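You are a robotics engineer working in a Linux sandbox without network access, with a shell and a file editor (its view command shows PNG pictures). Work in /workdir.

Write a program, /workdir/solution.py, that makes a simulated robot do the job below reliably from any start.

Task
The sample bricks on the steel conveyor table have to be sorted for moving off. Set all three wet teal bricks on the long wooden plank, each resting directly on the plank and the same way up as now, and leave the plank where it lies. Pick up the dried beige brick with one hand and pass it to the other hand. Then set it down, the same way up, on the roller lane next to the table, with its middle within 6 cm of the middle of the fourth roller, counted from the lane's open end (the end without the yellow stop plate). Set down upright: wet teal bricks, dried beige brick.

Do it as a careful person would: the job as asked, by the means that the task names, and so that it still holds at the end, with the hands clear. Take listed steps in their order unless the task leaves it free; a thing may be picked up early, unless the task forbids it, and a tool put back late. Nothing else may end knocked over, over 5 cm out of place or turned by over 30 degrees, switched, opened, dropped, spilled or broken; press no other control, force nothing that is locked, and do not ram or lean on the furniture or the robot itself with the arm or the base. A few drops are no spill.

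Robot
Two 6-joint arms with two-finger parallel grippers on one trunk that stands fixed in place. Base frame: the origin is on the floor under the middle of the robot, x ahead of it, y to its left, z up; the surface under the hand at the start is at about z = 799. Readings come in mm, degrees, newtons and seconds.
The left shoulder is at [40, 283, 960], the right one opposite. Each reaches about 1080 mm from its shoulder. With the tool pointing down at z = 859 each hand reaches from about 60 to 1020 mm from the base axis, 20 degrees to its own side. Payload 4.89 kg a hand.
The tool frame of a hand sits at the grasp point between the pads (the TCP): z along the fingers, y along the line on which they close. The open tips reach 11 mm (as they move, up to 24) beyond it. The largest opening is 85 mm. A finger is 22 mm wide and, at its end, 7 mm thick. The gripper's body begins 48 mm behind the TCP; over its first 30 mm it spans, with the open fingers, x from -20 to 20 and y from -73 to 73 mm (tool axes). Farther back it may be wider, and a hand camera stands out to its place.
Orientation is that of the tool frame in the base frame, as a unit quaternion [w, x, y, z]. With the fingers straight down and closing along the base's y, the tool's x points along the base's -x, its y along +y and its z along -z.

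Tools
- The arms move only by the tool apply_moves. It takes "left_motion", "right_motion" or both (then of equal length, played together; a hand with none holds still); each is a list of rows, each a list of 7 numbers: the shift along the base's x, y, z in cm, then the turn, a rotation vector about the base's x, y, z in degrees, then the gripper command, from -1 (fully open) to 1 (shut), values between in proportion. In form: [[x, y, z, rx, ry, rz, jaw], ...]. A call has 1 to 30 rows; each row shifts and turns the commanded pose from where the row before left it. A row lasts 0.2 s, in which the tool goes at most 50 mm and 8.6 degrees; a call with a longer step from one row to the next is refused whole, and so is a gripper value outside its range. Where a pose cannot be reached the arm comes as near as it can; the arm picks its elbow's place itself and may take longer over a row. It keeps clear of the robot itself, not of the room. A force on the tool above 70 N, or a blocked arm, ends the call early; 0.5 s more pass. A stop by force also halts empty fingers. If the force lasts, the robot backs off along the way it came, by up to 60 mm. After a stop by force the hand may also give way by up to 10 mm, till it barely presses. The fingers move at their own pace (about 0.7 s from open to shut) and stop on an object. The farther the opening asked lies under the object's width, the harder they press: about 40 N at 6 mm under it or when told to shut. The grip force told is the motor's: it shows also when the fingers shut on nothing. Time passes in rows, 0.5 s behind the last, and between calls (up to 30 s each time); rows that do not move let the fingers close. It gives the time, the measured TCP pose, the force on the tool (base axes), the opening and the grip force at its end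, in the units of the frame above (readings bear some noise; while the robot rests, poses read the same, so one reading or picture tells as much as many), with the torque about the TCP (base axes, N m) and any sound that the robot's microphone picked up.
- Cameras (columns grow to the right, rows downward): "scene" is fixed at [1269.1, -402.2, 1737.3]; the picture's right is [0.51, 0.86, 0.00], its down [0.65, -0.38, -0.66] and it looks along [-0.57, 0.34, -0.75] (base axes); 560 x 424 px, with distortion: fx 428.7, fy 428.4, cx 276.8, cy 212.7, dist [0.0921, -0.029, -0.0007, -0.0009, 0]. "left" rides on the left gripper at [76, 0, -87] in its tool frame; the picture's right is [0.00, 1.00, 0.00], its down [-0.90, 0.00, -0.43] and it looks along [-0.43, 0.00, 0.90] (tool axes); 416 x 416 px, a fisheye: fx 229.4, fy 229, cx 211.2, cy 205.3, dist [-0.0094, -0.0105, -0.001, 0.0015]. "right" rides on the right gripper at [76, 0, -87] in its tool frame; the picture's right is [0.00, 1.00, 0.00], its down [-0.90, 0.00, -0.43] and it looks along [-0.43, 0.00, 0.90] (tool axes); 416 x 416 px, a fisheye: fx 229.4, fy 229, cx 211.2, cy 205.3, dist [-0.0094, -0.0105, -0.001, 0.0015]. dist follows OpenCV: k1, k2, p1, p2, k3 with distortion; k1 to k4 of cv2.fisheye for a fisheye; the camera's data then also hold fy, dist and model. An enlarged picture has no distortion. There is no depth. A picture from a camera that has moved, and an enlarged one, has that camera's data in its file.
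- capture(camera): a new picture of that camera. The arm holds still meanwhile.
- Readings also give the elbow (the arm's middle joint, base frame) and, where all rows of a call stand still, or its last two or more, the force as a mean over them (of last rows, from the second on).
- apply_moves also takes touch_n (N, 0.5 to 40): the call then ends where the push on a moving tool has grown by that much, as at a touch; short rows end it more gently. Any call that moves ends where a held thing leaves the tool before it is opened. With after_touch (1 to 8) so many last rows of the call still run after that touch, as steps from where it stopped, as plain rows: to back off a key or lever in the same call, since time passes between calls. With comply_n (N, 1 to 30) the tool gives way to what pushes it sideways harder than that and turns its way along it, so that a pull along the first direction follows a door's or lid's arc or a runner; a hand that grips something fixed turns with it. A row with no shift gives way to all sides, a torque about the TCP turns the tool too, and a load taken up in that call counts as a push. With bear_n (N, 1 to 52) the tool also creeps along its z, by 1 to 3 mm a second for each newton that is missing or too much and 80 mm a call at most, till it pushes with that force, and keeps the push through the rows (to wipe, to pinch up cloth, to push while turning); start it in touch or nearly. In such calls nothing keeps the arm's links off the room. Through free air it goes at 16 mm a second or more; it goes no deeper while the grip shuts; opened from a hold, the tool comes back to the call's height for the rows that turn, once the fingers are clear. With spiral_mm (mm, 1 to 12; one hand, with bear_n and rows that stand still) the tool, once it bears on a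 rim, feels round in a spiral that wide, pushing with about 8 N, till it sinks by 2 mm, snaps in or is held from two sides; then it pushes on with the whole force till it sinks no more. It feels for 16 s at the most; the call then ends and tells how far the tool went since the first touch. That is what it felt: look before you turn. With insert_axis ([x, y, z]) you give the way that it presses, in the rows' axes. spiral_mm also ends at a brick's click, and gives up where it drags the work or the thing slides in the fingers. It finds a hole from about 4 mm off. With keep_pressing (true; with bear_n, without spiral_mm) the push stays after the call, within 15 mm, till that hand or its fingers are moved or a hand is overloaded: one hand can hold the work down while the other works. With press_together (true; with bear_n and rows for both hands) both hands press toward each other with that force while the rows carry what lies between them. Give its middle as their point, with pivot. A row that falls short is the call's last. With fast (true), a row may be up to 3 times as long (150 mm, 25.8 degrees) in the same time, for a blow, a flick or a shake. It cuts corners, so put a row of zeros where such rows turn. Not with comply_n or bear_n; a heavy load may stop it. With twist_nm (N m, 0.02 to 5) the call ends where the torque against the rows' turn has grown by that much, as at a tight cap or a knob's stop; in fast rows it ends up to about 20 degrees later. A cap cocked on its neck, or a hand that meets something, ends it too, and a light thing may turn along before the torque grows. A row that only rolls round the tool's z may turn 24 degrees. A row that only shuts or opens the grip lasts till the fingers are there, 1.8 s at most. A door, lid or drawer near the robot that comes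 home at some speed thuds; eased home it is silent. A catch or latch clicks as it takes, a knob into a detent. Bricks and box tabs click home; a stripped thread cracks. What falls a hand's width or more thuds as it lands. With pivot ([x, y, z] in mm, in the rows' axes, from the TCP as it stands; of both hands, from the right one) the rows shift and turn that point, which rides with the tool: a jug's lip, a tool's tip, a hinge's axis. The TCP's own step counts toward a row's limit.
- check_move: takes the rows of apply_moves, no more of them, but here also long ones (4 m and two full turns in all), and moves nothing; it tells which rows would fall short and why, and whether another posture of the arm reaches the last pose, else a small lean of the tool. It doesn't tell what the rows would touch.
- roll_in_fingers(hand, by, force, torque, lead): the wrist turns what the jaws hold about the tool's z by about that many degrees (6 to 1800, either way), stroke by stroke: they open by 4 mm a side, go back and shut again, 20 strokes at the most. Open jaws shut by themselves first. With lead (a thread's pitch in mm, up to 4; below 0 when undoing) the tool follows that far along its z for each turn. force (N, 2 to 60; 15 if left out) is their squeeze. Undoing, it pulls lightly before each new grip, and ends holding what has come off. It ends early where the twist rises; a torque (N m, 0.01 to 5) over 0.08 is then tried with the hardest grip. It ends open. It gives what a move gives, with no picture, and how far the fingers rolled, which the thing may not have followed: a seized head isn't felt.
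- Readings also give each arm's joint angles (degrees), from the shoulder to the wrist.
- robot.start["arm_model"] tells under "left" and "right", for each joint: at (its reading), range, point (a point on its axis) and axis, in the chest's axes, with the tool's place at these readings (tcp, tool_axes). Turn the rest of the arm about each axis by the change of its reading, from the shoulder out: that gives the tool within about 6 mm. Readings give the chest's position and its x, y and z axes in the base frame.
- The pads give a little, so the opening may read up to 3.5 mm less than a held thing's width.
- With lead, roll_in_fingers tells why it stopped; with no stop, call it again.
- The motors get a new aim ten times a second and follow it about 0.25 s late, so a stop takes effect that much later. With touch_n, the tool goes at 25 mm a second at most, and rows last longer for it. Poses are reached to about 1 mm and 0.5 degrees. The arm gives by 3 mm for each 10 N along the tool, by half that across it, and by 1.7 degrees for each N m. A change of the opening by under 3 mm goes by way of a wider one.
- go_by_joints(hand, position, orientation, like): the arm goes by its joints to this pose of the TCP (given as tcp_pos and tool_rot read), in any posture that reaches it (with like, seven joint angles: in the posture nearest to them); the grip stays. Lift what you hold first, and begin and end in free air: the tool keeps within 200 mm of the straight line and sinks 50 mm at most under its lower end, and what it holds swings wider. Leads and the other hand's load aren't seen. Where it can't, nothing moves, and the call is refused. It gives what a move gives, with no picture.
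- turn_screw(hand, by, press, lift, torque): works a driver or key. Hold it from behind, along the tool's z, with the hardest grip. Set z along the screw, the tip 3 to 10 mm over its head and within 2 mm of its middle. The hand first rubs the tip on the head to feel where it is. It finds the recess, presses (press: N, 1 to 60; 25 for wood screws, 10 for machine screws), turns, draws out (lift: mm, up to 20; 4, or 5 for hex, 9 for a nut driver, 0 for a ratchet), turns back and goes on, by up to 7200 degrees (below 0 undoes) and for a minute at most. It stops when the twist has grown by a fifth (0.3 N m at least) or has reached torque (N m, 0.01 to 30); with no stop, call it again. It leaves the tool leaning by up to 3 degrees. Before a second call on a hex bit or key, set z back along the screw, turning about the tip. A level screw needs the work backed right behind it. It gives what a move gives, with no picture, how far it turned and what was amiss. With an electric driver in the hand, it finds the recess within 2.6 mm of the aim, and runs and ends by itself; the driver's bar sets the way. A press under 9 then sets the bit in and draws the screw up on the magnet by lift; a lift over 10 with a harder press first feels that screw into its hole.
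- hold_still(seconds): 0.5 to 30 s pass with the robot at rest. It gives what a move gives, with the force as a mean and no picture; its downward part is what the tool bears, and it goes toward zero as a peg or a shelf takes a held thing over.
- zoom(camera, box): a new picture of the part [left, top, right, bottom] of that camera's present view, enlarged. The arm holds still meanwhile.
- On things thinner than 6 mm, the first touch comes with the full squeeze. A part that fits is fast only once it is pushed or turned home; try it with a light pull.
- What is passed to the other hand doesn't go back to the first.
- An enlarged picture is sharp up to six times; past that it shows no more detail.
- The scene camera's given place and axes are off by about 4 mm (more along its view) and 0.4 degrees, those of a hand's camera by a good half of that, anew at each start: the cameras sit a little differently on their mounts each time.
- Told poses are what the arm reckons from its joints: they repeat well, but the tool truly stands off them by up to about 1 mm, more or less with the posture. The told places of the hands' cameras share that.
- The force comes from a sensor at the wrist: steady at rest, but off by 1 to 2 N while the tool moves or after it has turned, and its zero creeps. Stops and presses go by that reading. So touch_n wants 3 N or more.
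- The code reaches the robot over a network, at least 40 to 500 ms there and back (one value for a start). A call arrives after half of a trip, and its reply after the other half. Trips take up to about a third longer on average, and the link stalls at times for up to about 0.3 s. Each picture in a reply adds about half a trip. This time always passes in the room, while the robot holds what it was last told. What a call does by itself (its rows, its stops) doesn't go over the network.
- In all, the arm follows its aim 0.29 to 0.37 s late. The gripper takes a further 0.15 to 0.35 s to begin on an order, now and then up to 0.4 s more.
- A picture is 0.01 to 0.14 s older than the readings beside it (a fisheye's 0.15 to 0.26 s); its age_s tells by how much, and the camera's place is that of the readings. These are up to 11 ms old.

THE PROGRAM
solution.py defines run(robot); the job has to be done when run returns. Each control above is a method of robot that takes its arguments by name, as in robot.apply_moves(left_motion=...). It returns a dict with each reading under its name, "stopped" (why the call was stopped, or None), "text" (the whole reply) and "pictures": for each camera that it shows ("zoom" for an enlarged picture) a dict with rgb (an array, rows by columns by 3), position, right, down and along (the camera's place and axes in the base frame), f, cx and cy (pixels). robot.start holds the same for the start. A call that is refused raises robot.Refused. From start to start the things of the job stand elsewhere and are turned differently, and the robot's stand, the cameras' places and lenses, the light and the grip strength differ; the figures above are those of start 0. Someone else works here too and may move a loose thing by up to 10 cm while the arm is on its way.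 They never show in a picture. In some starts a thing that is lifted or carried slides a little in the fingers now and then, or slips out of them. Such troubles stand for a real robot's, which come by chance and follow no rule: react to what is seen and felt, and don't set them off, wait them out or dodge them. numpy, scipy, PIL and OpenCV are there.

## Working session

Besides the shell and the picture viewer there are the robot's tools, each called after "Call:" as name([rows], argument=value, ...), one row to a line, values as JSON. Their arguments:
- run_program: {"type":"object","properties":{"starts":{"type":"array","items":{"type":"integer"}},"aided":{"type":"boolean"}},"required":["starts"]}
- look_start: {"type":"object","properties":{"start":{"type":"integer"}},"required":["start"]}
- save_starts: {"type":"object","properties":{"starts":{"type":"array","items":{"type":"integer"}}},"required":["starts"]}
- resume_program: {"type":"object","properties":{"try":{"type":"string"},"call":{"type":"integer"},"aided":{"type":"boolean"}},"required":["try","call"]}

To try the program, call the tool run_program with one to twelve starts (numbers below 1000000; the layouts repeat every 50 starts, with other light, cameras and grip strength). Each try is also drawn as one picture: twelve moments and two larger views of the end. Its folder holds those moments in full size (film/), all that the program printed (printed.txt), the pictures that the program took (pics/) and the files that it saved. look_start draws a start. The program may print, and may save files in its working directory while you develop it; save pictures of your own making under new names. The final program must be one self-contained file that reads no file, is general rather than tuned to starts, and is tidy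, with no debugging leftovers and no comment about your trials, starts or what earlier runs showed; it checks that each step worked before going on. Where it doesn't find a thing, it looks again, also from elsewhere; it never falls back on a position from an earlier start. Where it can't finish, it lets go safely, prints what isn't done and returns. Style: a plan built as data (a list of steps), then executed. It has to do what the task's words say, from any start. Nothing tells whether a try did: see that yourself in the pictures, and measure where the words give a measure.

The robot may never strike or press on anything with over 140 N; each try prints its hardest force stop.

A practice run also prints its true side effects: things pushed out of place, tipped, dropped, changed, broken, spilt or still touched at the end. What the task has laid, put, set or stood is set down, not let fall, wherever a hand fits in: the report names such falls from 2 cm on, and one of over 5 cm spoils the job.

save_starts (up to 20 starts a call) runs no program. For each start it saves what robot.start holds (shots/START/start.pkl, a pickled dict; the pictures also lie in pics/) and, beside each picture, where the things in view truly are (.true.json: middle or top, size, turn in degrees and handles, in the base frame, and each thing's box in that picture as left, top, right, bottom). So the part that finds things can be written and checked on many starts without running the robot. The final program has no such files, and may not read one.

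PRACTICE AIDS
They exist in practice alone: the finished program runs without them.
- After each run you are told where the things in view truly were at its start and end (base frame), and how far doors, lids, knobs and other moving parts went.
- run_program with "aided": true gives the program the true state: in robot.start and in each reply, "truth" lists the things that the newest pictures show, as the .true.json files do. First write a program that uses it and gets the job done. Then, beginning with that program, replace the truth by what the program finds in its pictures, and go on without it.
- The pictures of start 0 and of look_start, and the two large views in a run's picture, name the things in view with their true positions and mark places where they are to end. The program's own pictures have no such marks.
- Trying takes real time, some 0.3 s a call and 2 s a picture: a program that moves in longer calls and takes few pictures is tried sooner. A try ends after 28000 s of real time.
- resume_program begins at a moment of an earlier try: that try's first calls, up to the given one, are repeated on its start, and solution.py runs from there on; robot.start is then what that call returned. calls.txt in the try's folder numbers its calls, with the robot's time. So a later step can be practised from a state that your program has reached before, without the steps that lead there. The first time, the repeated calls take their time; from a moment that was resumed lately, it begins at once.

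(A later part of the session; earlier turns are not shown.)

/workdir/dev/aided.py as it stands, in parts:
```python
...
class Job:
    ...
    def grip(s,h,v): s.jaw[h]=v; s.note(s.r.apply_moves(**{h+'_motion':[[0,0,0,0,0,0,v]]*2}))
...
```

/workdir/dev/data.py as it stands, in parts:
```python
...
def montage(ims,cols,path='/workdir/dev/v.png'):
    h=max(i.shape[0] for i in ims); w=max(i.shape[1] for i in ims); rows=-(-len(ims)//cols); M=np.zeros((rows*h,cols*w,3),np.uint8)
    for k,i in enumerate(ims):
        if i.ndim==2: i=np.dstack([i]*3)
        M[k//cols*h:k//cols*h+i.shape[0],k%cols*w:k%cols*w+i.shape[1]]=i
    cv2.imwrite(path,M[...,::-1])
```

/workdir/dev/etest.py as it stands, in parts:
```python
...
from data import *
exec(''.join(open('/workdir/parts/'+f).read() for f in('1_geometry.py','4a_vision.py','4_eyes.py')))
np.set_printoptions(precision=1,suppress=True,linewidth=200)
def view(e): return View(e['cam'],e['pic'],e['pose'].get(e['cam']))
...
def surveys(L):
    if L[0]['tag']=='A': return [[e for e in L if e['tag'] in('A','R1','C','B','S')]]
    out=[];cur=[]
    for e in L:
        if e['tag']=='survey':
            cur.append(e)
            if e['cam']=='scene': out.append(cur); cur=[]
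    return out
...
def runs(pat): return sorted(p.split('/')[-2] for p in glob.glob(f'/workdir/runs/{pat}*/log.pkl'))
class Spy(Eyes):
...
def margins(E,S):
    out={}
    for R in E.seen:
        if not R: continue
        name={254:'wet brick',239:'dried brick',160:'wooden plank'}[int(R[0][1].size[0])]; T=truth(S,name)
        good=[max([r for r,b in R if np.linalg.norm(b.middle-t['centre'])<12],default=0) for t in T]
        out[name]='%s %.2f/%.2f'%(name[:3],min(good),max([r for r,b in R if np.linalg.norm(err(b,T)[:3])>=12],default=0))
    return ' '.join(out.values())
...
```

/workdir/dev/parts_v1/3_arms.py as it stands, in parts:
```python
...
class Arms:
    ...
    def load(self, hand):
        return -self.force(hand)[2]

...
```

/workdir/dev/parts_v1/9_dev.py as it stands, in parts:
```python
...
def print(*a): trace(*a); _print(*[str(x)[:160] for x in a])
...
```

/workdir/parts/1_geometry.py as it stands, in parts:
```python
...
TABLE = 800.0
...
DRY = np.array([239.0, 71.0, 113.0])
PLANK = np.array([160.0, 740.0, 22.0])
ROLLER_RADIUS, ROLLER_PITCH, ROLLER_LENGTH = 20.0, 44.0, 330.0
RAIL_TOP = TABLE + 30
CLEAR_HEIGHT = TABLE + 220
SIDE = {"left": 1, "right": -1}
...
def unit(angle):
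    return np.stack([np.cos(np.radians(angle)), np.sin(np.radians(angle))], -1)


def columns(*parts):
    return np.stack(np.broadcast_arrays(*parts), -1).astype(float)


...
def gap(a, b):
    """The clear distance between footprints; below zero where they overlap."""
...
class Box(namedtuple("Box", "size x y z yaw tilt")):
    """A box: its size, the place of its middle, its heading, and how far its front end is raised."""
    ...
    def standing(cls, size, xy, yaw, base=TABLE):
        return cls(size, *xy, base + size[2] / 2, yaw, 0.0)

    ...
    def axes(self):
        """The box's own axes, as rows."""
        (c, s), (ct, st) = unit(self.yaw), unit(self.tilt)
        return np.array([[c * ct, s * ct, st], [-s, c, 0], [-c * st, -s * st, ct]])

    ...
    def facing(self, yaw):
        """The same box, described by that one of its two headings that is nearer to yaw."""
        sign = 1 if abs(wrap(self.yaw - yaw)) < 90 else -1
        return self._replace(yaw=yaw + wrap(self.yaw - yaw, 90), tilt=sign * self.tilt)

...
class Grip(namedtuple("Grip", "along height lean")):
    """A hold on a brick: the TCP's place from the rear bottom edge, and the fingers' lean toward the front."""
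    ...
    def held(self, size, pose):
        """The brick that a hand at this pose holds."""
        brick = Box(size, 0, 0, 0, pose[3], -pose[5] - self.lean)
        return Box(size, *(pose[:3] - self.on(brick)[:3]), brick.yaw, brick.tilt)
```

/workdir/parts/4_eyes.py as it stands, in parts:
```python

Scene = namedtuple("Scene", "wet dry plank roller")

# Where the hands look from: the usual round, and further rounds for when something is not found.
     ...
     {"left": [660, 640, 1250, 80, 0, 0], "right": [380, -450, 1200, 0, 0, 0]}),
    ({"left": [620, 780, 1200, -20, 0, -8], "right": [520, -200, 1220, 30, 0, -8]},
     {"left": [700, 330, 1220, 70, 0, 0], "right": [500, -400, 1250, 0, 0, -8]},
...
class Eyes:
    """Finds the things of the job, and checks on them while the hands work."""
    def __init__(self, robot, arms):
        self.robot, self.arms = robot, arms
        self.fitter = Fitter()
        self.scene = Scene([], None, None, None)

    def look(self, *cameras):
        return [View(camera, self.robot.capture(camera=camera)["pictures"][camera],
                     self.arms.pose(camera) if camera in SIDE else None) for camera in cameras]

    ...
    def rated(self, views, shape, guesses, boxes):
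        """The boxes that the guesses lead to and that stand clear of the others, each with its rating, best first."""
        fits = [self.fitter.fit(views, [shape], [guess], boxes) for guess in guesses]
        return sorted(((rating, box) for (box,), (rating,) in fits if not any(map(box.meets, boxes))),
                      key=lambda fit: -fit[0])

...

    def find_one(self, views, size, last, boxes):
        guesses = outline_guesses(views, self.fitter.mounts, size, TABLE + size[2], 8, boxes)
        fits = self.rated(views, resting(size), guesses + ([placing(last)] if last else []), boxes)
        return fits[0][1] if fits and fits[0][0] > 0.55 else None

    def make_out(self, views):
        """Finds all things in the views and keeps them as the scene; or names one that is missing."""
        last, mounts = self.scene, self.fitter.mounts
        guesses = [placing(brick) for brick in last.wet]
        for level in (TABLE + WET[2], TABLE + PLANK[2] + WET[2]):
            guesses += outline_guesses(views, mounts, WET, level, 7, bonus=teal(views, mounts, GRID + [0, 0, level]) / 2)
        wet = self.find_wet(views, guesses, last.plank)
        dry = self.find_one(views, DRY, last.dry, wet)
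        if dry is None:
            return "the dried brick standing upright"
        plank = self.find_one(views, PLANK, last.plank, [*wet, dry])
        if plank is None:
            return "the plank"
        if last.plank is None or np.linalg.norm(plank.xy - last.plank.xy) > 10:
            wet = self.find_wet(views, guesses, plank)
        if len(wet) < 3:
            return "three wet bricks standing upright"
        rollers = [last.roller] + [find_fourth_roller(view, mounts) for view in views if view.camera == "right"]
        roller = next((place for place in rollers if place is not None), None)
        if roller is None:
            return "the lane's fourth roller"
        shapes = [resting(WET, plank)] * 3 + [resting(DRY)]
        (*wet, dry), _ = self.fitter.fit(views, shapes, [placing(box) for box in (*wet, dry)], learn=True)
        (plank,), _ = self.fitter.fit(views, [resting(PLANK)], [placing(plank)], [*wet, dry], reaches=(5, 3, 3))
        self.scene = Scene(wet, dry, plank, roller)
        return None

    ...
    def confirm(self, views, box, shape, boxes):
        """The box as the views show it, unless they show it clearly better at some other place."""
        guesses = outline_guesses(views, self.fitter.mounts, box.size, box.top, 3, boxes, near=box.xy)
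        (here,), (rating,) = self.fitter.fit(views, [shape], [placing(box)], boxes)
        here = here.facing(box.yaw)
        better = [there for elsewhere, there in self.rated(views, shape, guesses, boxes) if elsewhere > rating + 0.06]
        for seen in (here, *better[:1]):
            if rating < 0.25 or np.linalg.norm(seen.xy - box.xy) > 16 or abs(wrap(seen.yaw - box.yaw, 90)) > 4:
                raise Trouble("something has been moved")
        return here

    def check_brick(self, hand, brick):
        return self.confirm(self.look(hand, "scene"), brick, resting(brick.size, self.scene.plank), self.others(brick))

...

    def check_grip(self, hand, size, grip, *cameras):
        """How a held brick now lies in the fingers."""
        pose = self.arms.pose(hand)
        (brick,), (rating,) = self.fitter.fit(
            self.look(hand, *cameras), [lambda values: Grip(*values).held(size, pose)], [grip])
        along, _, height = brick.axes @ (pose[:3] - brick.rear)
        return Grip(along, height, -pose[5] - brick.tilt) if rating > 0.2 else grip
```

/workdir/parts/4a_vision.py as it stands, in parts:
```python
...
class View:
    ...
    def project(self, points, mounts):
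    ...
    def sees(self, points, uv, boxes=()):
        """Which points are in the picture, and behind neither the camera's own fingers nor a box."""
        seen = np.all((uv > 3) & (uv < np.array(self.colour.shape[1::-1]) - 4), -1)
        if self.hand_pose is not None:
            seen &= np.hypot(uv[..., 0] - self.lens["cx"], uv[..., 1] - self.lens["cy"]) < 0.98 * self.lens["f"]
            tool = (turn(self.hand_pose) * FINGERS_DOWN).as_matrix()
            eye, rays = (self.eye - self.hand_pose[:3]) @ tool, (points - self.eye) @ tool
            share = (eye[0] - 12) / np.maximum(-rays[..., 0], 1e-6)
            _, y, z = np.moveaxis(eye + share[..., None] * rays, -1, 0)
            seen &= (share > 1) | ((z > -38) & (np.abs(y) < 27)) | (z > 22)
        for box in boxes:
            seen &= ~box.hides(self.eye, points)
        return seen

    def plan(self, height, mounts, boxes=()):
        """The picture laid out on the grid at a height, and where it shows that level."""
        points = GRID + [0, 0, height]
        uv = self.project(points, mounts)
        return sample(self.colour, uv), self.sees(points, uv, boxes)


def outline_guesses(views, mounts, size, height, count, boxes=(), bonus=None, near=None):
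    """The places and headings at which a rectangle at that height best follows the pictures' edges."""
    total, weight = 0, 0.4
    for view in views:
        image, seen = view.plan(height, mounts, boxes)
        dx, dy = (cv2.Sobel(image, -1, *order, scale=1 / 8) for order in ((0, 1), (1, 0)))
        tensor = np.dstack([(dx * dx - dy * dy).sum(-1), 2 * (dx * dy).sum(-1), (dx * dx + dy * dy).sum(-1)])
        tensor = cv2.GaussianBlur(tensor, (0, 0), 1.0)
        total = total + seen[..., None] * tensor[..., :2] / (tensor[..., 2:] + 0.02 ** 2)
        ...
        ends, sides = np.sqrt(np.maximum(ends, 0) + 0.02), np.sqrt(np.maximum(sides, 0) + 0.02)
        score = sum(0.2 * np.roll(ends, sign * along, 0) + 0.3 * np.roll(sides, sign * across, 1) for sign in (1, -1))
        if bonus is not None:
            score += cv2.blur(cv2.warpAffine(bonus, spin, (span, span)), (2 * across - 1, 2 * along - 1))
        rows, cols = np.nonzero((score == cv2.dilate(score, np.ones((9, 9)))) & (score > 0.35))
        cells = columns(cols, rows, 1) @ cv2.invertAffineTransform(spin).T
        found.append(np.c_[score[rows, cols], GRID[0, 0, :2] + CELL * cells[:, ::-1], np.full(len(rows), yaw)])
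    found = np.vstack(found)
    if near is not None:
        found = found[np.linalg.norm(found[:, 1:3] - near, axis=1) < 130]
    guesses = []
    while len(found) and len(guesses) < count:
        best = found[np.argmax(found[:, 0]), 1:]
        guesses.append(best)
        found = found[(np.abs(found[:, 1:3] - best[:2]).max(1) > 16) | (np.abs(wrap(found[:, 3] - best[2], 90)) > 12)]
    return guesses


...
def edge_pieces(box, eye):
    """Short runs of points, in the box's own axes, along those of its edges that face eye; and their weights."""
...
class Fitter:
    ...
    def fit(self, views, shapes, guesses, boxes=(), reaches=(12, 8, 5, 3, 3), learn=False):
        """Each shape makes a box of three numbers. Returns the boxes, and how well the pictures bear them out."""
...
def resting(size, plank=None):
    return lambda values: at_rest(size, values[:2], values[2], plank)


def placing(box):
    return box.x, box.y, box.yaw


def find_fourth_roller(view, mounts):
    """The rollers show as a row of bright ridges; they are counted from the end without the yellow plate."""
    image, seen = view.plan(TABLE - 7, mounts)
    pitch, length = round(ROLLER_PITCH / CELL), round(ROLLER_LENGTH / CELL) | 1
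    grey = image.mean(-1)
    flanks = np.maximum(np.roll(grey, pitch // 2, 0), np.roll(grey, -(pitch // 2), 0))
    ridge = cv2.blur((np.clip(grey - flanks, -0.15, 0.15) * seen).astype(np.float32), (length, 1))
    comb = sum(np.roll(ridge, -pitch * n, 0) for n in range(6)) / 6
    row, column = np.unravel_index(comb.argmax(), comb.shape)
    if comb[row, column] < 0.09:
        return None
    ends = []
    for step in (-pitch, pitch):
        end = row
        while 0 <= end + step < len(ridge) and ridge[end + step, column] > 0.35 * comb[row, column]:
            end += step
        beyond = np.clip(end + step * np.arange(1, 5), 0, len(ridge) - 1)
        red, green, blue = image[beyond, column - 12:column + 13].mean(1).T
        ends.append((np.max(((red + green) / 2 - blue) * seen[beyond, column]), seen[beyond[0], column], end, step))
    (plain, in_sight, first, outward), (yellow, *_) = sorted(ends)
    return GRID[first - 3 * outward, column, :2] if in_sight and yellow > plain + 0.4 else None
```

```bash
cd /workdir/parts; python3 - <<'E'
def sub(f,a,b):
    s=open(f).read(); assert s.count(a)==1,(f,a,s.count(a)); open(f,'w').write(s.replace(a,b))
v='4a_vision.py'; e='4_eyes.py'
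sub(v,"view.plan(TABLE - 7, mounts)","view.plan(TABLE - ROLLER_RADIUS, mounts)")
sub(v,"count, boxes=(), bonus=None, near=None):","count, boxes=(), bonus=None, allowed=None):")
sub(v,'''    if near is not None:
        found = found[np.linalg.norm(found[:, 1:3] - near, axis=1) < 130]
''','''    if allowed is not None:
        found = found[allowed(columns(*found[:, 1:].T, *size[:2]))]
''')
sub(e,'Scene = namedtuple("Scene", "wet dry plank roller")\n','''Scene = namedtuple("Scene", "wet dry plank roller lane")
''')
sub(e,"Scene([], None, None, None)","Scene([], None, None, None, None)")
sub(e,'"right": [520, -200, 1220, 30, 0, -8]','"right": [620, -300, 1250, 0, 0, -8]')
sub(e,'''    def find_one(self, views, size, last, boxes):
        guesses = outline_guesses(views, self.fitter.mounts, size, TABLE + size[2], 8, boxes)
        fits = self.rated(views, resting(size), guesses + ([placing(last)] if last else []), boxes)
        return fits[0][1] if fits and fits[0][0] > 0.55 else None
''','''    def find_one(self, views, size, least, last, boxes, allowed=None):
        guesses = outline_guesses(views, self.fitter.mounts, size, TABLE + size[2], 8, boxes, allowed=allowed)
        fits = self.rated(views, resting(size), guesses + ([placing(last)] if last else []), boxes)
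        return fits[0][1] if fits and fits[0][0] > least else None
''')
sub(e,'''        rollers = [last.roller] + [find_fourth_roller(view, mounts) for view in views if view.camera == "right"]
        roller = next((place for place in rollers if place is not None), None)
        if roller is None:
            return "the lane's fourth roller"
''','')
sub(e,'''        guesses = [placing(brick) for brick in last.wet]
''','''        rollers = [last.roller] + [find_fourth_roller(view, mounts) for view in views if view.camera == "right"]
        roller = next((place for place in rollers if place is not None), None)
        if roller is None:
            return "the lane's fourth roller"
        lane = Box.standing(LANE, roller + [LANE[0] / 2 - 3.5 * ROLLER_PITCH, 0], 0)
        guesses = [placing(brick) for brick in last.wet]
''')
sub(e,"self.find_one(views, DRY, last.dry, wet)","self.find_one(views, DRY, 0.68, last.dry, wet)")
sub(e,"self.find_one(views, PLANK, last.plank, [*wet, dry])","self.find_one(views, PLANK, 0.5, last.plank, [*wet, dry], lambda print_: gap(print_, lane.footprint) > -60)".replace('print_','spot'))
sub(e,"Scene(wet, dry, plank, roller)","Scene(wet, dry, plank, roller, lane)")
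sub(e,"box.top, 3, boxes, near=box.xy)","box.top, 3, boxes,\n                                  allowed=lambda spot: np.linalg.norm(spot[:, :2] - box.xy, axis=1) < 130)")
sub('1_geometry.py',"ROLLER_RADIUS, ROLLER_PITCH, ROLLER_LENGTH = 20.0, 44.0, 330.0\nRAIL_TOP = TABLE + 30\n","LANE = np.array([540.0, 360.0, 30.0])\nROLLER_RADIUS, ROLLER_PITCH, ROLLER_LENGTH = 20.0, 44.0, 330.0\nRAIL_TOP = TABLE + LANE[2]\n")
E
cd ../dev; cat > ctest.py <<'E'
from etest import *
class A:
    def pose(s,h): return s.p[h]
def feed(E,es):
    E.arms.p=es[0]['pose']; E.look=lambda *c:[view(e) for e in es]
def tb(t,yaw): return Box(np.array(t['size']),*t['centre'],t['yaw'],0.).facing(yaw)
for n in runs('012'):
    L=load(n)['log']; E=Spy(None,A()); E.seen=[]; S=surveys(L)[0]; m=E.make_out([view(e) for e in S]); out=[margins(E,S)[-9:]]
    for e in [e for e in L if e['tag'].startswith('check')]:
        p=e['pose']['left']; t=min([t for t in e['truth'] if 'brick' in t['name']],key=lambda t:np.linalg.norm(t['centre'][:2]-p[:2])); T=tb(t,p[3])
        b=min([*E.scene.wet,E.scene.dry],key=lambda b:np.linalg.norm(b.xy-T.xy)).facing(p[3]); feed(E,[e,S[-1]])
        try: o=E.check_brick('left',b); d=T.axes@(o.middle-T.middle); out.append(f'({d[0]:.1f} {d[1]:.1f} {o.yaw-T.yaw:.1f})')
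        except Trouble as x: out.append('TROUBLE')
    print(n,m,*out,flush=True)
E
cat > gtest.py <<'E'
exec(open('ctest.py').read().split("for n in runs")[0])
for n in runs('01[01]'):
    L=load(n)['log']; E=Eyes(None,A()); E.make_out([view(e) for e in surveys(L)[0]])
    for k,e in enumerate(L):
        if e['tag'] in('plank','held') and e['cam']!='scene':
            h=e['cam']; p=e['pose'][h]; t=min([t for t in e['truth']+L[k+1]['truth'] if 'brick' in t['name']],key=lambda t:np.linalg.norm(t['centre']-p[:3]))
            g=Grip(212,98,0) if e['tag']=='plank' else Grip(100,94.8,27)
            if e['width'][h]>80: h='left'; p=e['pose'][h]
            size=np.array(t['size']); T=Box(size,*t['centre'],p[3],t['tilt']*(1 if e['tag']=='plank' else -1)); a,_,z=T.axes@(p[:3]-T.rear); tg=np.array([a,z,-p[5]-T.tilt]); out=[]
            for es in([e],[e,L[k+1]]):
                feed(E,es); o=E.check_grip(h,size,g); out.append(np.array(o)-tg if o is not g else 'none')
            print(n,e['tag'],e['cam'],h,tg,*out)
E
export OMP_NUM_THREADS=1 OPENBLAS_NUM_THREADS=1; (python3 gtest.py > o1.txt 2>&1 &) ; python3 ctest.py; cat o1.txt
```

```text
012_start50 None 0.69/0.55 (0.4 -0.1 -0.1) (0.6 0.3 -0.1) (0.1 0.4 -0.3) (0.8 0.4 -0.3)
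012_start51 None 0.70/0.59 (-0.5 0.8 0.1) (-0.6 0.8 0.1) (1.2 0.4 -0.1) (1.5 0.6 -0.1)
012_start54 None 0.68/0.59 (0.1 0.6 -0.7) (0.6 0.6 -0.7) (0.3 -0.1 -0.3) (-0.1 0.2 -0.3)
012_start57 None 0.71/0.54 (0.7 0.3 0.4) (0.4 0.3 0.4) (1.3 -0.1 0.1) (1.7 0.1 0.2)
012_start58 None 0.71/0.57 (-0.4 -0.8 -0.2) (-0.5 -0.5 -0.1) (-0.5 -0.2 -0.3) (-0.1 -0.0 -0.1)
012_start59 None 0.73/0.61 (-0.4 1.3 -0.3) (-0.3 1.3 -0.1) (0.8 0.4 -0.1) (1.0 0.6 -0.0)
012_start60 None 0.68/0.49 (1.3 -0.6 -0.3) (1.5 -0.5 -0.3) (1.5 -0.7 -0.2) (1.2 -0.4 -0.3)
012_start61 None 0.69/0.53 (-0.5 -0.4 0.4) (-0.4 -0.6 0.3) (0.2 -0.4 -0.2) (0.3 -0.4 -0.1)
012_start63 None 0.72/0.57 (0.4 -0.2 -0.2) (1.1 -0.1 -0.1) (0.7 -0.4 -0.4) (0.7 0.4 -0.3)
012_start65 None 0.73/0.58 (0.4 1.0 -0.5) (0.1 1.0 -0.6) (1.1 -0.9 -0.3) (1.4 -0.4 -0.2)
012_start66 None 0.73/0.50 (0.1 -1.0 0.6) (0.3 -1.2 0.3) (1.0 -1.4 0.4) (1.8 -1.1 0.4)
012_start67 None 0.68/0.48 (-0.0 0.2 -0.2) (-0.4 0.7 -0.2) (-0.4 0.3 -0.2) (-0.2 0.5 -0.2)
010_start3 plank left left [212.7 101.1  -0.3] [-0.7 -0.9  0.3] [ 2.3 -0.4  0.4]
010_start3 plank left left [212.9 109.7   2.9] [-0.7  0.2  0.6] [0.9 1.  0.7]
010_start3 plank left left [213.9 108.4   2.1] [-1.8 -0.8  0.3] [ 1.3 -0.1  0.1]
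010_start3 held right left [ 98.8 102.7  24.8] [  1.8 -13.1   3.6] [ -2.  -13.3   3.2]
010_start3 held right right [99.8 97.3 24.2] [ 4.5 -0.8  0.4] [ 0.  -0.1 -0. ]
011_start14 plank left left [211.6  98.5   0.1] [0.6 0.2 0.6] [1.3 0.4 0.5]
011_start14 plank left left [212.5 101.8  -1.9] [-1.1 -1.8 -0.2] [ 3.  -2.3 -0.7]
011_start14 plank left left [211.7 101.8  -2.1] [ 0.7 -0.8 -0. ] [ 0.9 -0.3  0.1]
011_start14 held right left [100.6  96.2  20.9] [ -3.8 -12.3   4. ] [-4.7 -9.9  4. ]
011_start14 held right left [99.4 96.1 26. ] [-2.5 -0.4 -0.2] [-1.8 -1.5 -0.2]
011_start14 held right right [ 98.  102.1  23.7] [10.1  4.8  7.6] [ 2.8 -3.9  0.8]
011_start2 plank left left [212.2 106.8   2.6] [-0.5 -0.1  0.4] [ 1.2 -0.2 -0.1]
011_start2 plank left left [211.9 106.2   2.5] [ 0.  -0.2  0.4] [ 1.6 -0.7 -0.4]
011_start2 plank left left [212.4 111.9   3.1] [ -0.3 -29.1 -18.1] [ 0.5 -0.4 -0.1]
011_start2 held right left [100.8  97.5  22.6] [-3.  -9.6  4.5] [-3.4 -9.4  4.4]
011_start2 held right right [99.4 98.2 25.2] [ 6.6 -0.5 -0.6] [ 1.7 -0.9 -2.2]
011_start22 plank left left [211.   97.8  -0.2] [1.4 0.5 0.9] [-1.9 -0.1  0.6]
011_start22 plank left left [212.7 102.5  -1.3] [-0.5 -1.   0.1] [-0.3 -0.9  0.1]
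011_start22 plank left left [213.2 101.2  -2.3] [-1.  -1.8 -0.7] [-1.8 -0.8 -0.3]
011_start22 held right left [ 96.9 100.8  26. ] [ -0.3 -12.6   2.1] [ 0.8 -1.6  0.1]
011_start22 held right right [ 99.9 100.8  22.9] [ 1.8 -4.5 -0.2] [ 0.5 -1.  -0. ]
011_start5 plank left left [211.5  99.7  -0.1] [ 0.7 -1.6 -0.3] [ 1.5 -2.2 -0.9]
011_start5 plank left left [213.  101.6   0.3] [-0.8 -0.7  0.3] [ 0.4 -2.1 -1. ]
011_start5 plank left left [186.7 106.7   2.2] [24.7 -1.6 -0.4] [38.9 -2.7 -1.2]
011_start5 held right left [99.8 96.4 25. ] [ 1.3 -2.4 -0.5] [ 1.2 -2.1 -0.6]
011_start5 held right right [99.6 95.1 24.1] [ 2.9 -3.6 -1.3] [ 1.2 -2.2 -1.3]
011_start6 plank left left [212.  100.5  -0.7] [-0.1 -1.9  0.3] [ 1.5 -2.3 -0.1]
011_start6 plank left left [212.2 104.8   1.7] [-0.5 -2.4 -0.1] [ 1.6 -3.2 -1.1]
011_start6 plank left left [213.3 106.6   2.4] [-1.4 -1.7  0.4] [-1.3 -1.   0.5]
011_start6 held right left [100.1  98.   24.1] [ 0.3 -8.3  2.8] [ 0.1 -7.8  2.8]
011_start6 held right right [98.6 97.7 26.2] [ 6.3 -4.1 -2.8] [ 1.1 -1.3  0.9]
011_start9 plank left left [203.1 117.    5.4] [  8.8 -27.2 -15.5] [  7.6 -11.8  -4.2]
011_start9 plank left left [200.8 112.9   3.9] [11.1 -2.6 -0.1] [14.3 -7.8 -4. ]
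```

```bash
cd /workdir/dev; cat > t.py <<'E'
exec(open('ctest.py').read().split("for n in runs")[0])
ims=[]
for n in ('011_start2','011_start14'):
    L=load(n)['log']; E=Eyes(None,A()); E.make_out([view(e) for e in surveys(L)[0]])
    K=[k for k,e in enumerate(L) if e['tag'] in('plank','held') and e['cam']!='scene']
    for k in [K[0],K[2],K[-2],K[-1]]:
        e=L[k]; h=e['cam'] if e['width'][e['cam']]<80 else 'left'; p=e['pose'][h]; t=min([t for t in e['truth']+L[k+1]['truth'] if 'brick' in t['name']],key=lambda t:np.linalg.norm(t['centre']-p[:3]))
        T=Box(np.array(t['size']),*t['centre'],p[3],t['tilt']*(1 if e['tag']=='plank' else -1)); v=view(e); im=v.lens['rgb'].copy()
        P,w=edge_pieces(T,v.eye); P=(T.middle+P@T.axes); uv=v.project(P,E.fitter.mounts); ok=v.sees(P,uv)
        for q,o in zip(uv[ok],np.repeat(ok.all(1)[:,None],5,1)[ok]): cv2.circle(im,tuple(int(x) for x in q),2,(255,0,0) if o else (0,0,255),-1)
        ims.append(im)
montage(ims,4)
E
python3 t.py
```

```text
(no output)
```

View /workdir/dev/v.png

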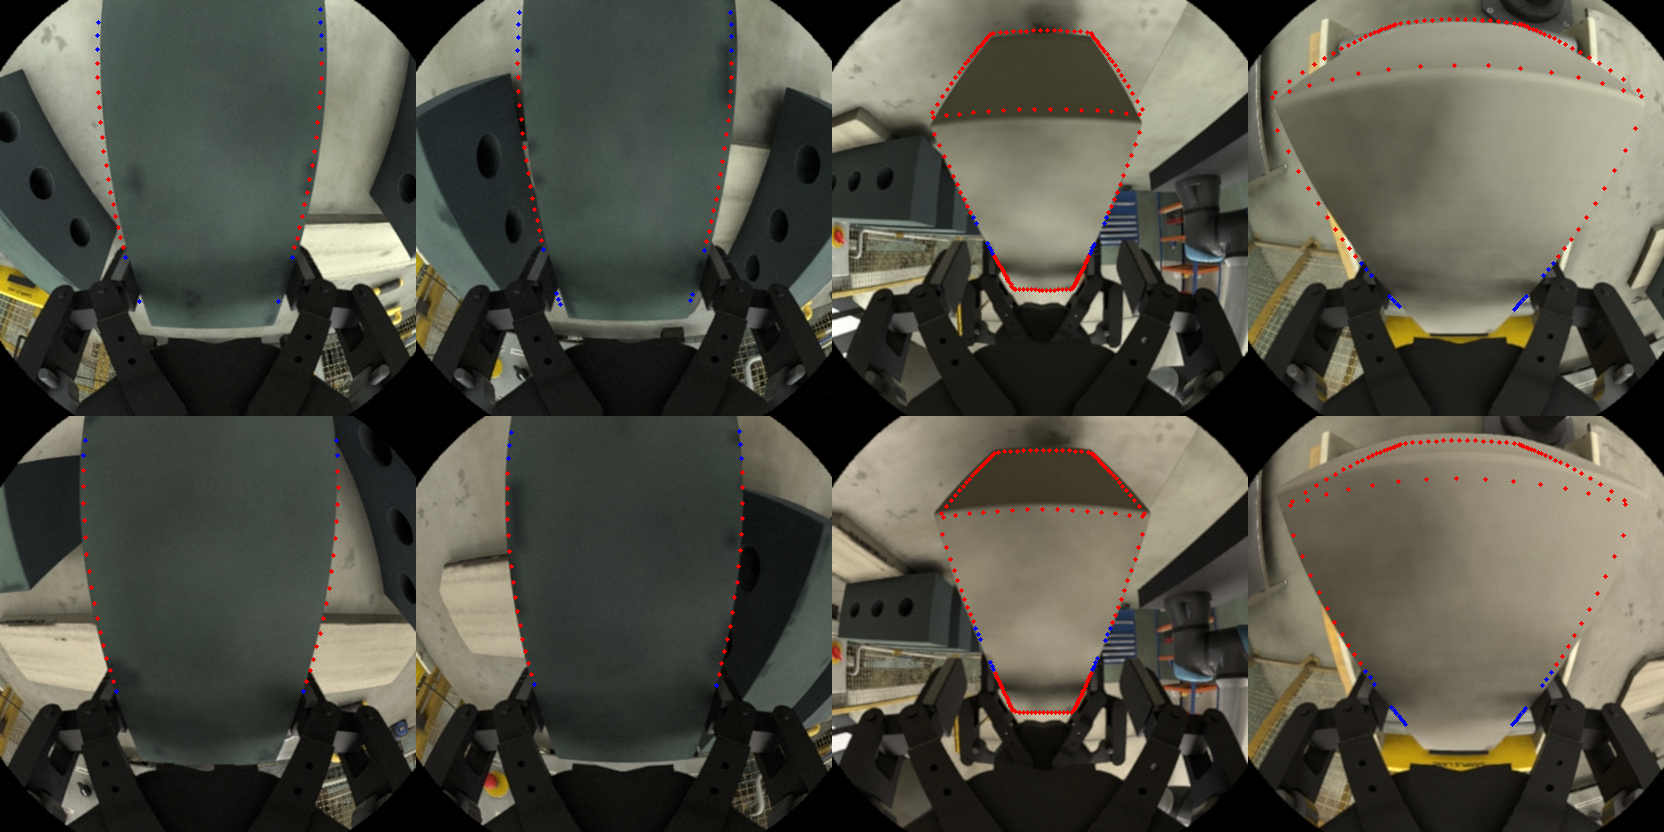

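```bash
cd /workdir/parts; python3 - <<'E'
def sub(f,a,b):
    s=open(f).read(); assert s.count(a)==1,(f,a,s.count(a)); open(f,'w').write(s.replace(a,b))
v='4a_vision.py'; e='4_eyes.py'
sub(v,"((z > -38) & (np.abs(y) < 27))","((z > -47) & (np.abs(y) < np.minimum(27, z + 66)))")
s=open(e).read(); a=s.index("    def check_grip")
s=s[:a]+'''    def check_grip(self, hand, size, grip):
        """How a held brick now lies in the fingers."""
        pose, views = self.arms.pose(hand), self.look(hand, "scene")
        guesses = [np.add(grip, [0, slid, slid / 4]) for slid in (0, 5, 10)]
        fits = [self.fitter.fit(views, [lambda values: Grip(*values).held(size, pose)], [guess], reaches=(6, 4, 3, 2))
                for guess in guesses]
        (brick,), (rating,) = max(fits, key=lambda fit: fit[1][0])
        along, _, height = brick.axes @ (pose[:3] - brick.rear)
        return Grip(along, height, -pose[5] - brick.tilt) if rating > 0.25 else grip

'''
open(e,'w').write(s)
E
cd ../dev; sed -i 's/g=Grip(212,98,0) if/g=Grip(199 if "start9" in n else 187 if "start5" in n and k>17 else 212,98,0) if/' gtest.py; sed -i "s/out.append(np.array(o)-tg if o is not g else 'none')/out.append(np.array(o)-tg if o is not g else 'none'); out.append(round(float(E.fitter.fit([view(x) for x in es],[lambda v:Grip(*v).held(size,p)],[o],reaches=(2,))[1][0]),2))/" gtest.py; python3 gtest.py
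```

```text
010_start3 plank left left [212.7 101.1  -0.3] [14.4 -0.7  0.6] 0.52 [ 2.3 -0.5  0.3] 0.75
010_start3 plank left left [212.9 109.7   2.9] [-0.9 -0.1  0.3] 0.51 [ 0.8 -0.2  0.1] 0.72
010_start3 plank left left [213.9 108.4   2.1] [-1.6 -0.7  0.3] 0.65 [ 0.5 -1.1 -0.3] 0.76
010_start3 held right left [ 98.8 102.7  24.8] [3.4 0.8 0.2] 0.72 [-0.2 -1.8  0.2] 0.57
010_start3 held right right [99.8 97.3 24.2] [-1.7 -0.4  0.3] 0.53 [-0.3 -0.4  0.3] 0.59
011_start14 plank left left [211.6  98.5   0.1] [0.5 0.3 0.6] 0.49 [1.2 0.4 0.5] 0.76
011_start14 plank left left [212.5 101.8  -1.9] [-0.7 -1.8 -0.2] 0.48 [ 2.1 -1.7 -0.3] 0.74
011_start14 plank left left [211.7 101.8  -2.1] [18.1 -1.1 -0.4] 0.53 [ 0.8 -0.3  0.1] 0.81
011_start14 held right left [100.6  96.2  20.9] [-7.4  0.4  6.3] 0.26 [-3.9 -5.   2.2] 0.62
011_start14 held right left [99.4 96.1 26. ] [-2.5 -0.4 -0.2] 0.7 [-1.9 -1.5 -0.2] 0.78
011_start14 held right right [ 98.  102.1  23.7] [ 3.2 -5.4  1.8] 0.41 [ 2.8 -3.8  1. ] 0.65
011_start2 plank left left [212.2 106.8   2.6] [-1.5 -0.1  0.4] 0.5 [ 0.6 -0.6 -0.3] 0.81
011_start2 plank left left [211.9 106.2   2.5] [-2.  -0.1  0.5] 0.34 [ 1.1 -1.1 -0.5] 0.77
011_start2 plank left left [212.4 111.9   3.1] [-2.1 -3.2  0.1] 0.58 [-1.4 -2.7 -0.3] 0.77
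011_start2 held right left [100.8  97.5  22.6] [1.7 2.5 1.1] 0.51 [-0.5  2.6  2.2] 0.63
011_start2 held right right [99.4 98.2 25.2] [-1.3  3.5  2.3] 0.36 [ 0.9 -2.9  1.3] 0.56
011_start22 plank left left [211.   97.8  -0.2] [21.1 -0.   0.8] 0.52 [-2.1 -0.1  0.5] 0.75
011_start22 plank left left [212.7 102.5  -1.3] [17.  -1.1  0. ] 0.54 [-0.2 -0.9  0.1] 0.74
011_start22 plank left left [213.2 101.2  -2.3] [15.8 -1.9 -0.7] 0.53 [-1.9 -0.9 -0.3] 0.73
011_start22 held right left [ 96.9 100.8  26. ] [ 1.5 -1.9  0.3] 0.76 [ 0.7 -1.6  0.2] 0.71
011_start22 held right right [ 99.9 100.8  22.9] [ 1.4 -2.2 -0.2] 0.63 [ 0.4 -1.  -0.1] 0.78
011_start5 plank left left [211.5  99.7  -0.1] [ 0.5 -1.6 -0.3] 0.5 [ 0.9 -2.  -0.8] 0.73
011_start5 plank left left [213.  101.6   0.3] [10.9 -0.9  0.2] 0.54 [ 0.3 -1.9 -0.9] 0.7
011_start5 plank left left [186.7 106.7   2.2] [ 0.  -1.9 -0.6] 0.47 [-0.6 -1.1 -0.2] 0.74
011_start5 held right left [99.8 96.4 25. ] [-0.1 -1.5  0.2] 0.56 [ 0.3 -1.5  0.1] 0.57
011_start5 held right right [99.6 95.1 24.1] [ 0.5 -3.4  0.4] 0.52 [ 0.5 -2.1  0.4] 0.63
011_start6 plank left left [212.  100.5  -0.7] [-0.1 -1.9  0.4] 0.5 [ 1.5 -2.3 -0.1] 0.82
011_start6 plank left left [212.2 104.8   1.7] [ 9.9 -2.3 -0. ] 0.46 [-0.2 -2.3 -0.4] 0.78
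011_start6 plank left left [213.3 106.6   2.4] [-0.4 -1.5  0.5] 0.57 [-1.4 -0.9  0.5] 0.77
011_start6 held right left [100.1  98.   24.1] [ 0.3 -4.1  1.7] 0.49 [-0.2  0.3  1.6] 0.65
011_start6 held right right [98.6 97.7 26.2] [ 0.5 -1.8  0.6] 0.59 [ 1.  -2.8  0.7] 0.63
011_start9 plank left left [203.1 117.    5.4] [-3.  -2.4  0.2] 0.59 [ 0.  -2.1  0. ] 0.75
011_start9 plank left left [200.8 112.9   3.9] [-1.6 -2.7 -0.1] 0.53 [-1.7 -2.5 -0.1] 0.69
```

```bash
cd /workdir/parts; python3 - <<'E'
e='4_eyes.py'
s=open(e).read(); a=s.index("    def check_grip")
s=s[:a]+'''    def check_grip(self, hand, size, grip):
        """How a held brick now lies in the fingers: it may have slid down, and turned between the pads."""
        pose, views = self.arms.pose(hand), self.look(hand, "scene")

        def shape(values):
            slid, sideways, lean = values
            shifted = pose + np.r_[sideways * unit(pose[3] + 90), -slid, 0, 0, 0]
            return grip._replace(lean=lean).held(size, shifted)

        fits = [self.fitter.fit(views, [shape], [(slid, 0, grip.lean)], reaches=(6, 4, 3, 2)) for slid in (0, 5, 10)]
        (brick,), (rating,) = max(fits, key=lambda fit: fit[1][0])
        along, _, height = brick.axes @ (pose[:3] - brick.rear)
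        return Grip(along, height, -pose[5] - brick.tilt) if rating > 0.25 else grip

'''
open(e,'w').write(s)
E
sed -i 's/((z > -47) \& (np.abs(y) < np.minimum(27, z + 66)))/((z > -44) \& (np.abs(y) < np.minimum(27, z + 66)))/' 4a_vision.py; cd ../dev; python3 gtest.py | grep -v "held right left"
```

```text
010_start3 plank left left [212.7 101.1  -0.3] [-0.  -0.6  0.6] 0.44 [ 0.  -0.4  0.5] 0.75
010_start3 plank left left [212.9 109.7   2.9] [ 1.3 -0.1  0.5] 0.43 [ 1.3 -0.2  0.3] 0.72
010_start3 plank left left [213.9 108.4   2.1] [ 0.2 -0.4  0.6] 0.48 [ 0.3 -0.4  0. ] 0.76
010_start3 held right right [99.8 97.3 24.2] [-0.8 -0.4  0.4] 0.47 [-0.6 -0.7  0.3] 0.58
011_start14 plank left left [211.6  98.5   0.1] [0.6 0.3 0.6] 0.49 [0.6 0.4 0.5] 0.76
011_start14 plank left left [212.5 101.8  -1.9] [ 0.1 -1.9 -0.3] 0.48 [ 0.2 -1.3 -0.1] 0.76
011_start14 plank left left [211.7 101.8  -2.1] [ 1.1 -0.9 -0.1] 0.5 [ 1.3 -0.5  0.1] 0.81
011_start14 held right right [ 98.  102.1  23.7] [ 3.  -9.5  0.5] 0.49 [ 1.6 -6.4  0.6] 0.45
011_start2 plank left left [212.2 106.8   2.6] [1.6 0.1 0.6] 0.28 [ 1.7  0.1 -0. ] 0.78
011_start2 plank left left [211.9 106.2   2.5] [ 1.8 -0.5  0.2] 0.19 [ 1.8 -0.5 -0.4] 0.82
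011_start2 plank left left [212.4 111.9   3.1] [ 2.  -1.6 -0.2] 0.61 [ 2.2 -1.  -0.3] 0.8
011_start2 held right right [99.4 98.2 25.2] [-1.1  0.2  0.3] 0.54 [ 0.8 -3.7  0. ] 0.62
011_start22 plank left left [211.   97.8  -0.2] [1.  0.4 0.8] 0.46 [ 0.9 -0.1  0.4] 0.75
011_start22 plank left left [212.7 102.5  -1.3] [ 0.2 -1.1 -0. ] 0.49 [ 0.2 -1.   0. ] 0.74
011_start22 plank left left [213.2 101.2  -2.3] [-0.8 -1.8 -0.7] 0.46 [-0.6 -1.2 -0.4] 0.74
011_start22 held right right [ 99.9 100.8  22.9] [-1.  -3.5 -0. ] 0.16 [-1.7 -1.8  0. ] 0.65
011_start5 plank left left [211.5  99.7  -0.1] [ 0.5 -1.6 -0.3] 0.5 [ 0.4 -2.1 -0.8] 0.73
011_start5 plank left left [213.  101.6   0.3] [-0.3 -0.7  0.4] 0.49 [-0.6 -2.  -0.8] 0.71
011_start5 plank left left [186.7 106.7   2.2] [ 1.8 -2.1 -0.7] 0.47 [ 2.  -0.7  0.1] 0.74
011_start5 held right right [99.6 95.1 24.1] [ 1.  -1.5  0.5] 0.53 [ 0.9 -1.4  0.5] 0.65
011_start6 plank left left [212.  100.5  -0.7] [ 0.2 -1.8  0.4] 0.5 [ 0.1 -2.1 -0. ] 0.81
011_start6 plank left left [212.2 104.8   1.7] [ 0.9 -2.2  0.1] 0.5 [ 0.9 -2.4 -0.5] 0.78
011_start6 plank left left [213.3 106.6   2.4] [ 0.1 -1.7  0.4] 0.41 [ 0.3 -0.9  0.5] 0.75
011_start6 held right right [98.6 97.7 26.2] [ 0.7 -1.5  0.7] 0.61 [ 1.2 -2.5  0.7] 0.63
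011_start9 plank left left [203.1 117.    5.4] [-1.5 -2.1  0.3] 0.49 [ -4.2 -19.4  -4.7] 0.52
011_start9 plank left left [200.8 112.9   3.9] [ 0.7 -2.2  0.3] 0.44 [ 0.5 -6.4 -3.8] 0.59
```

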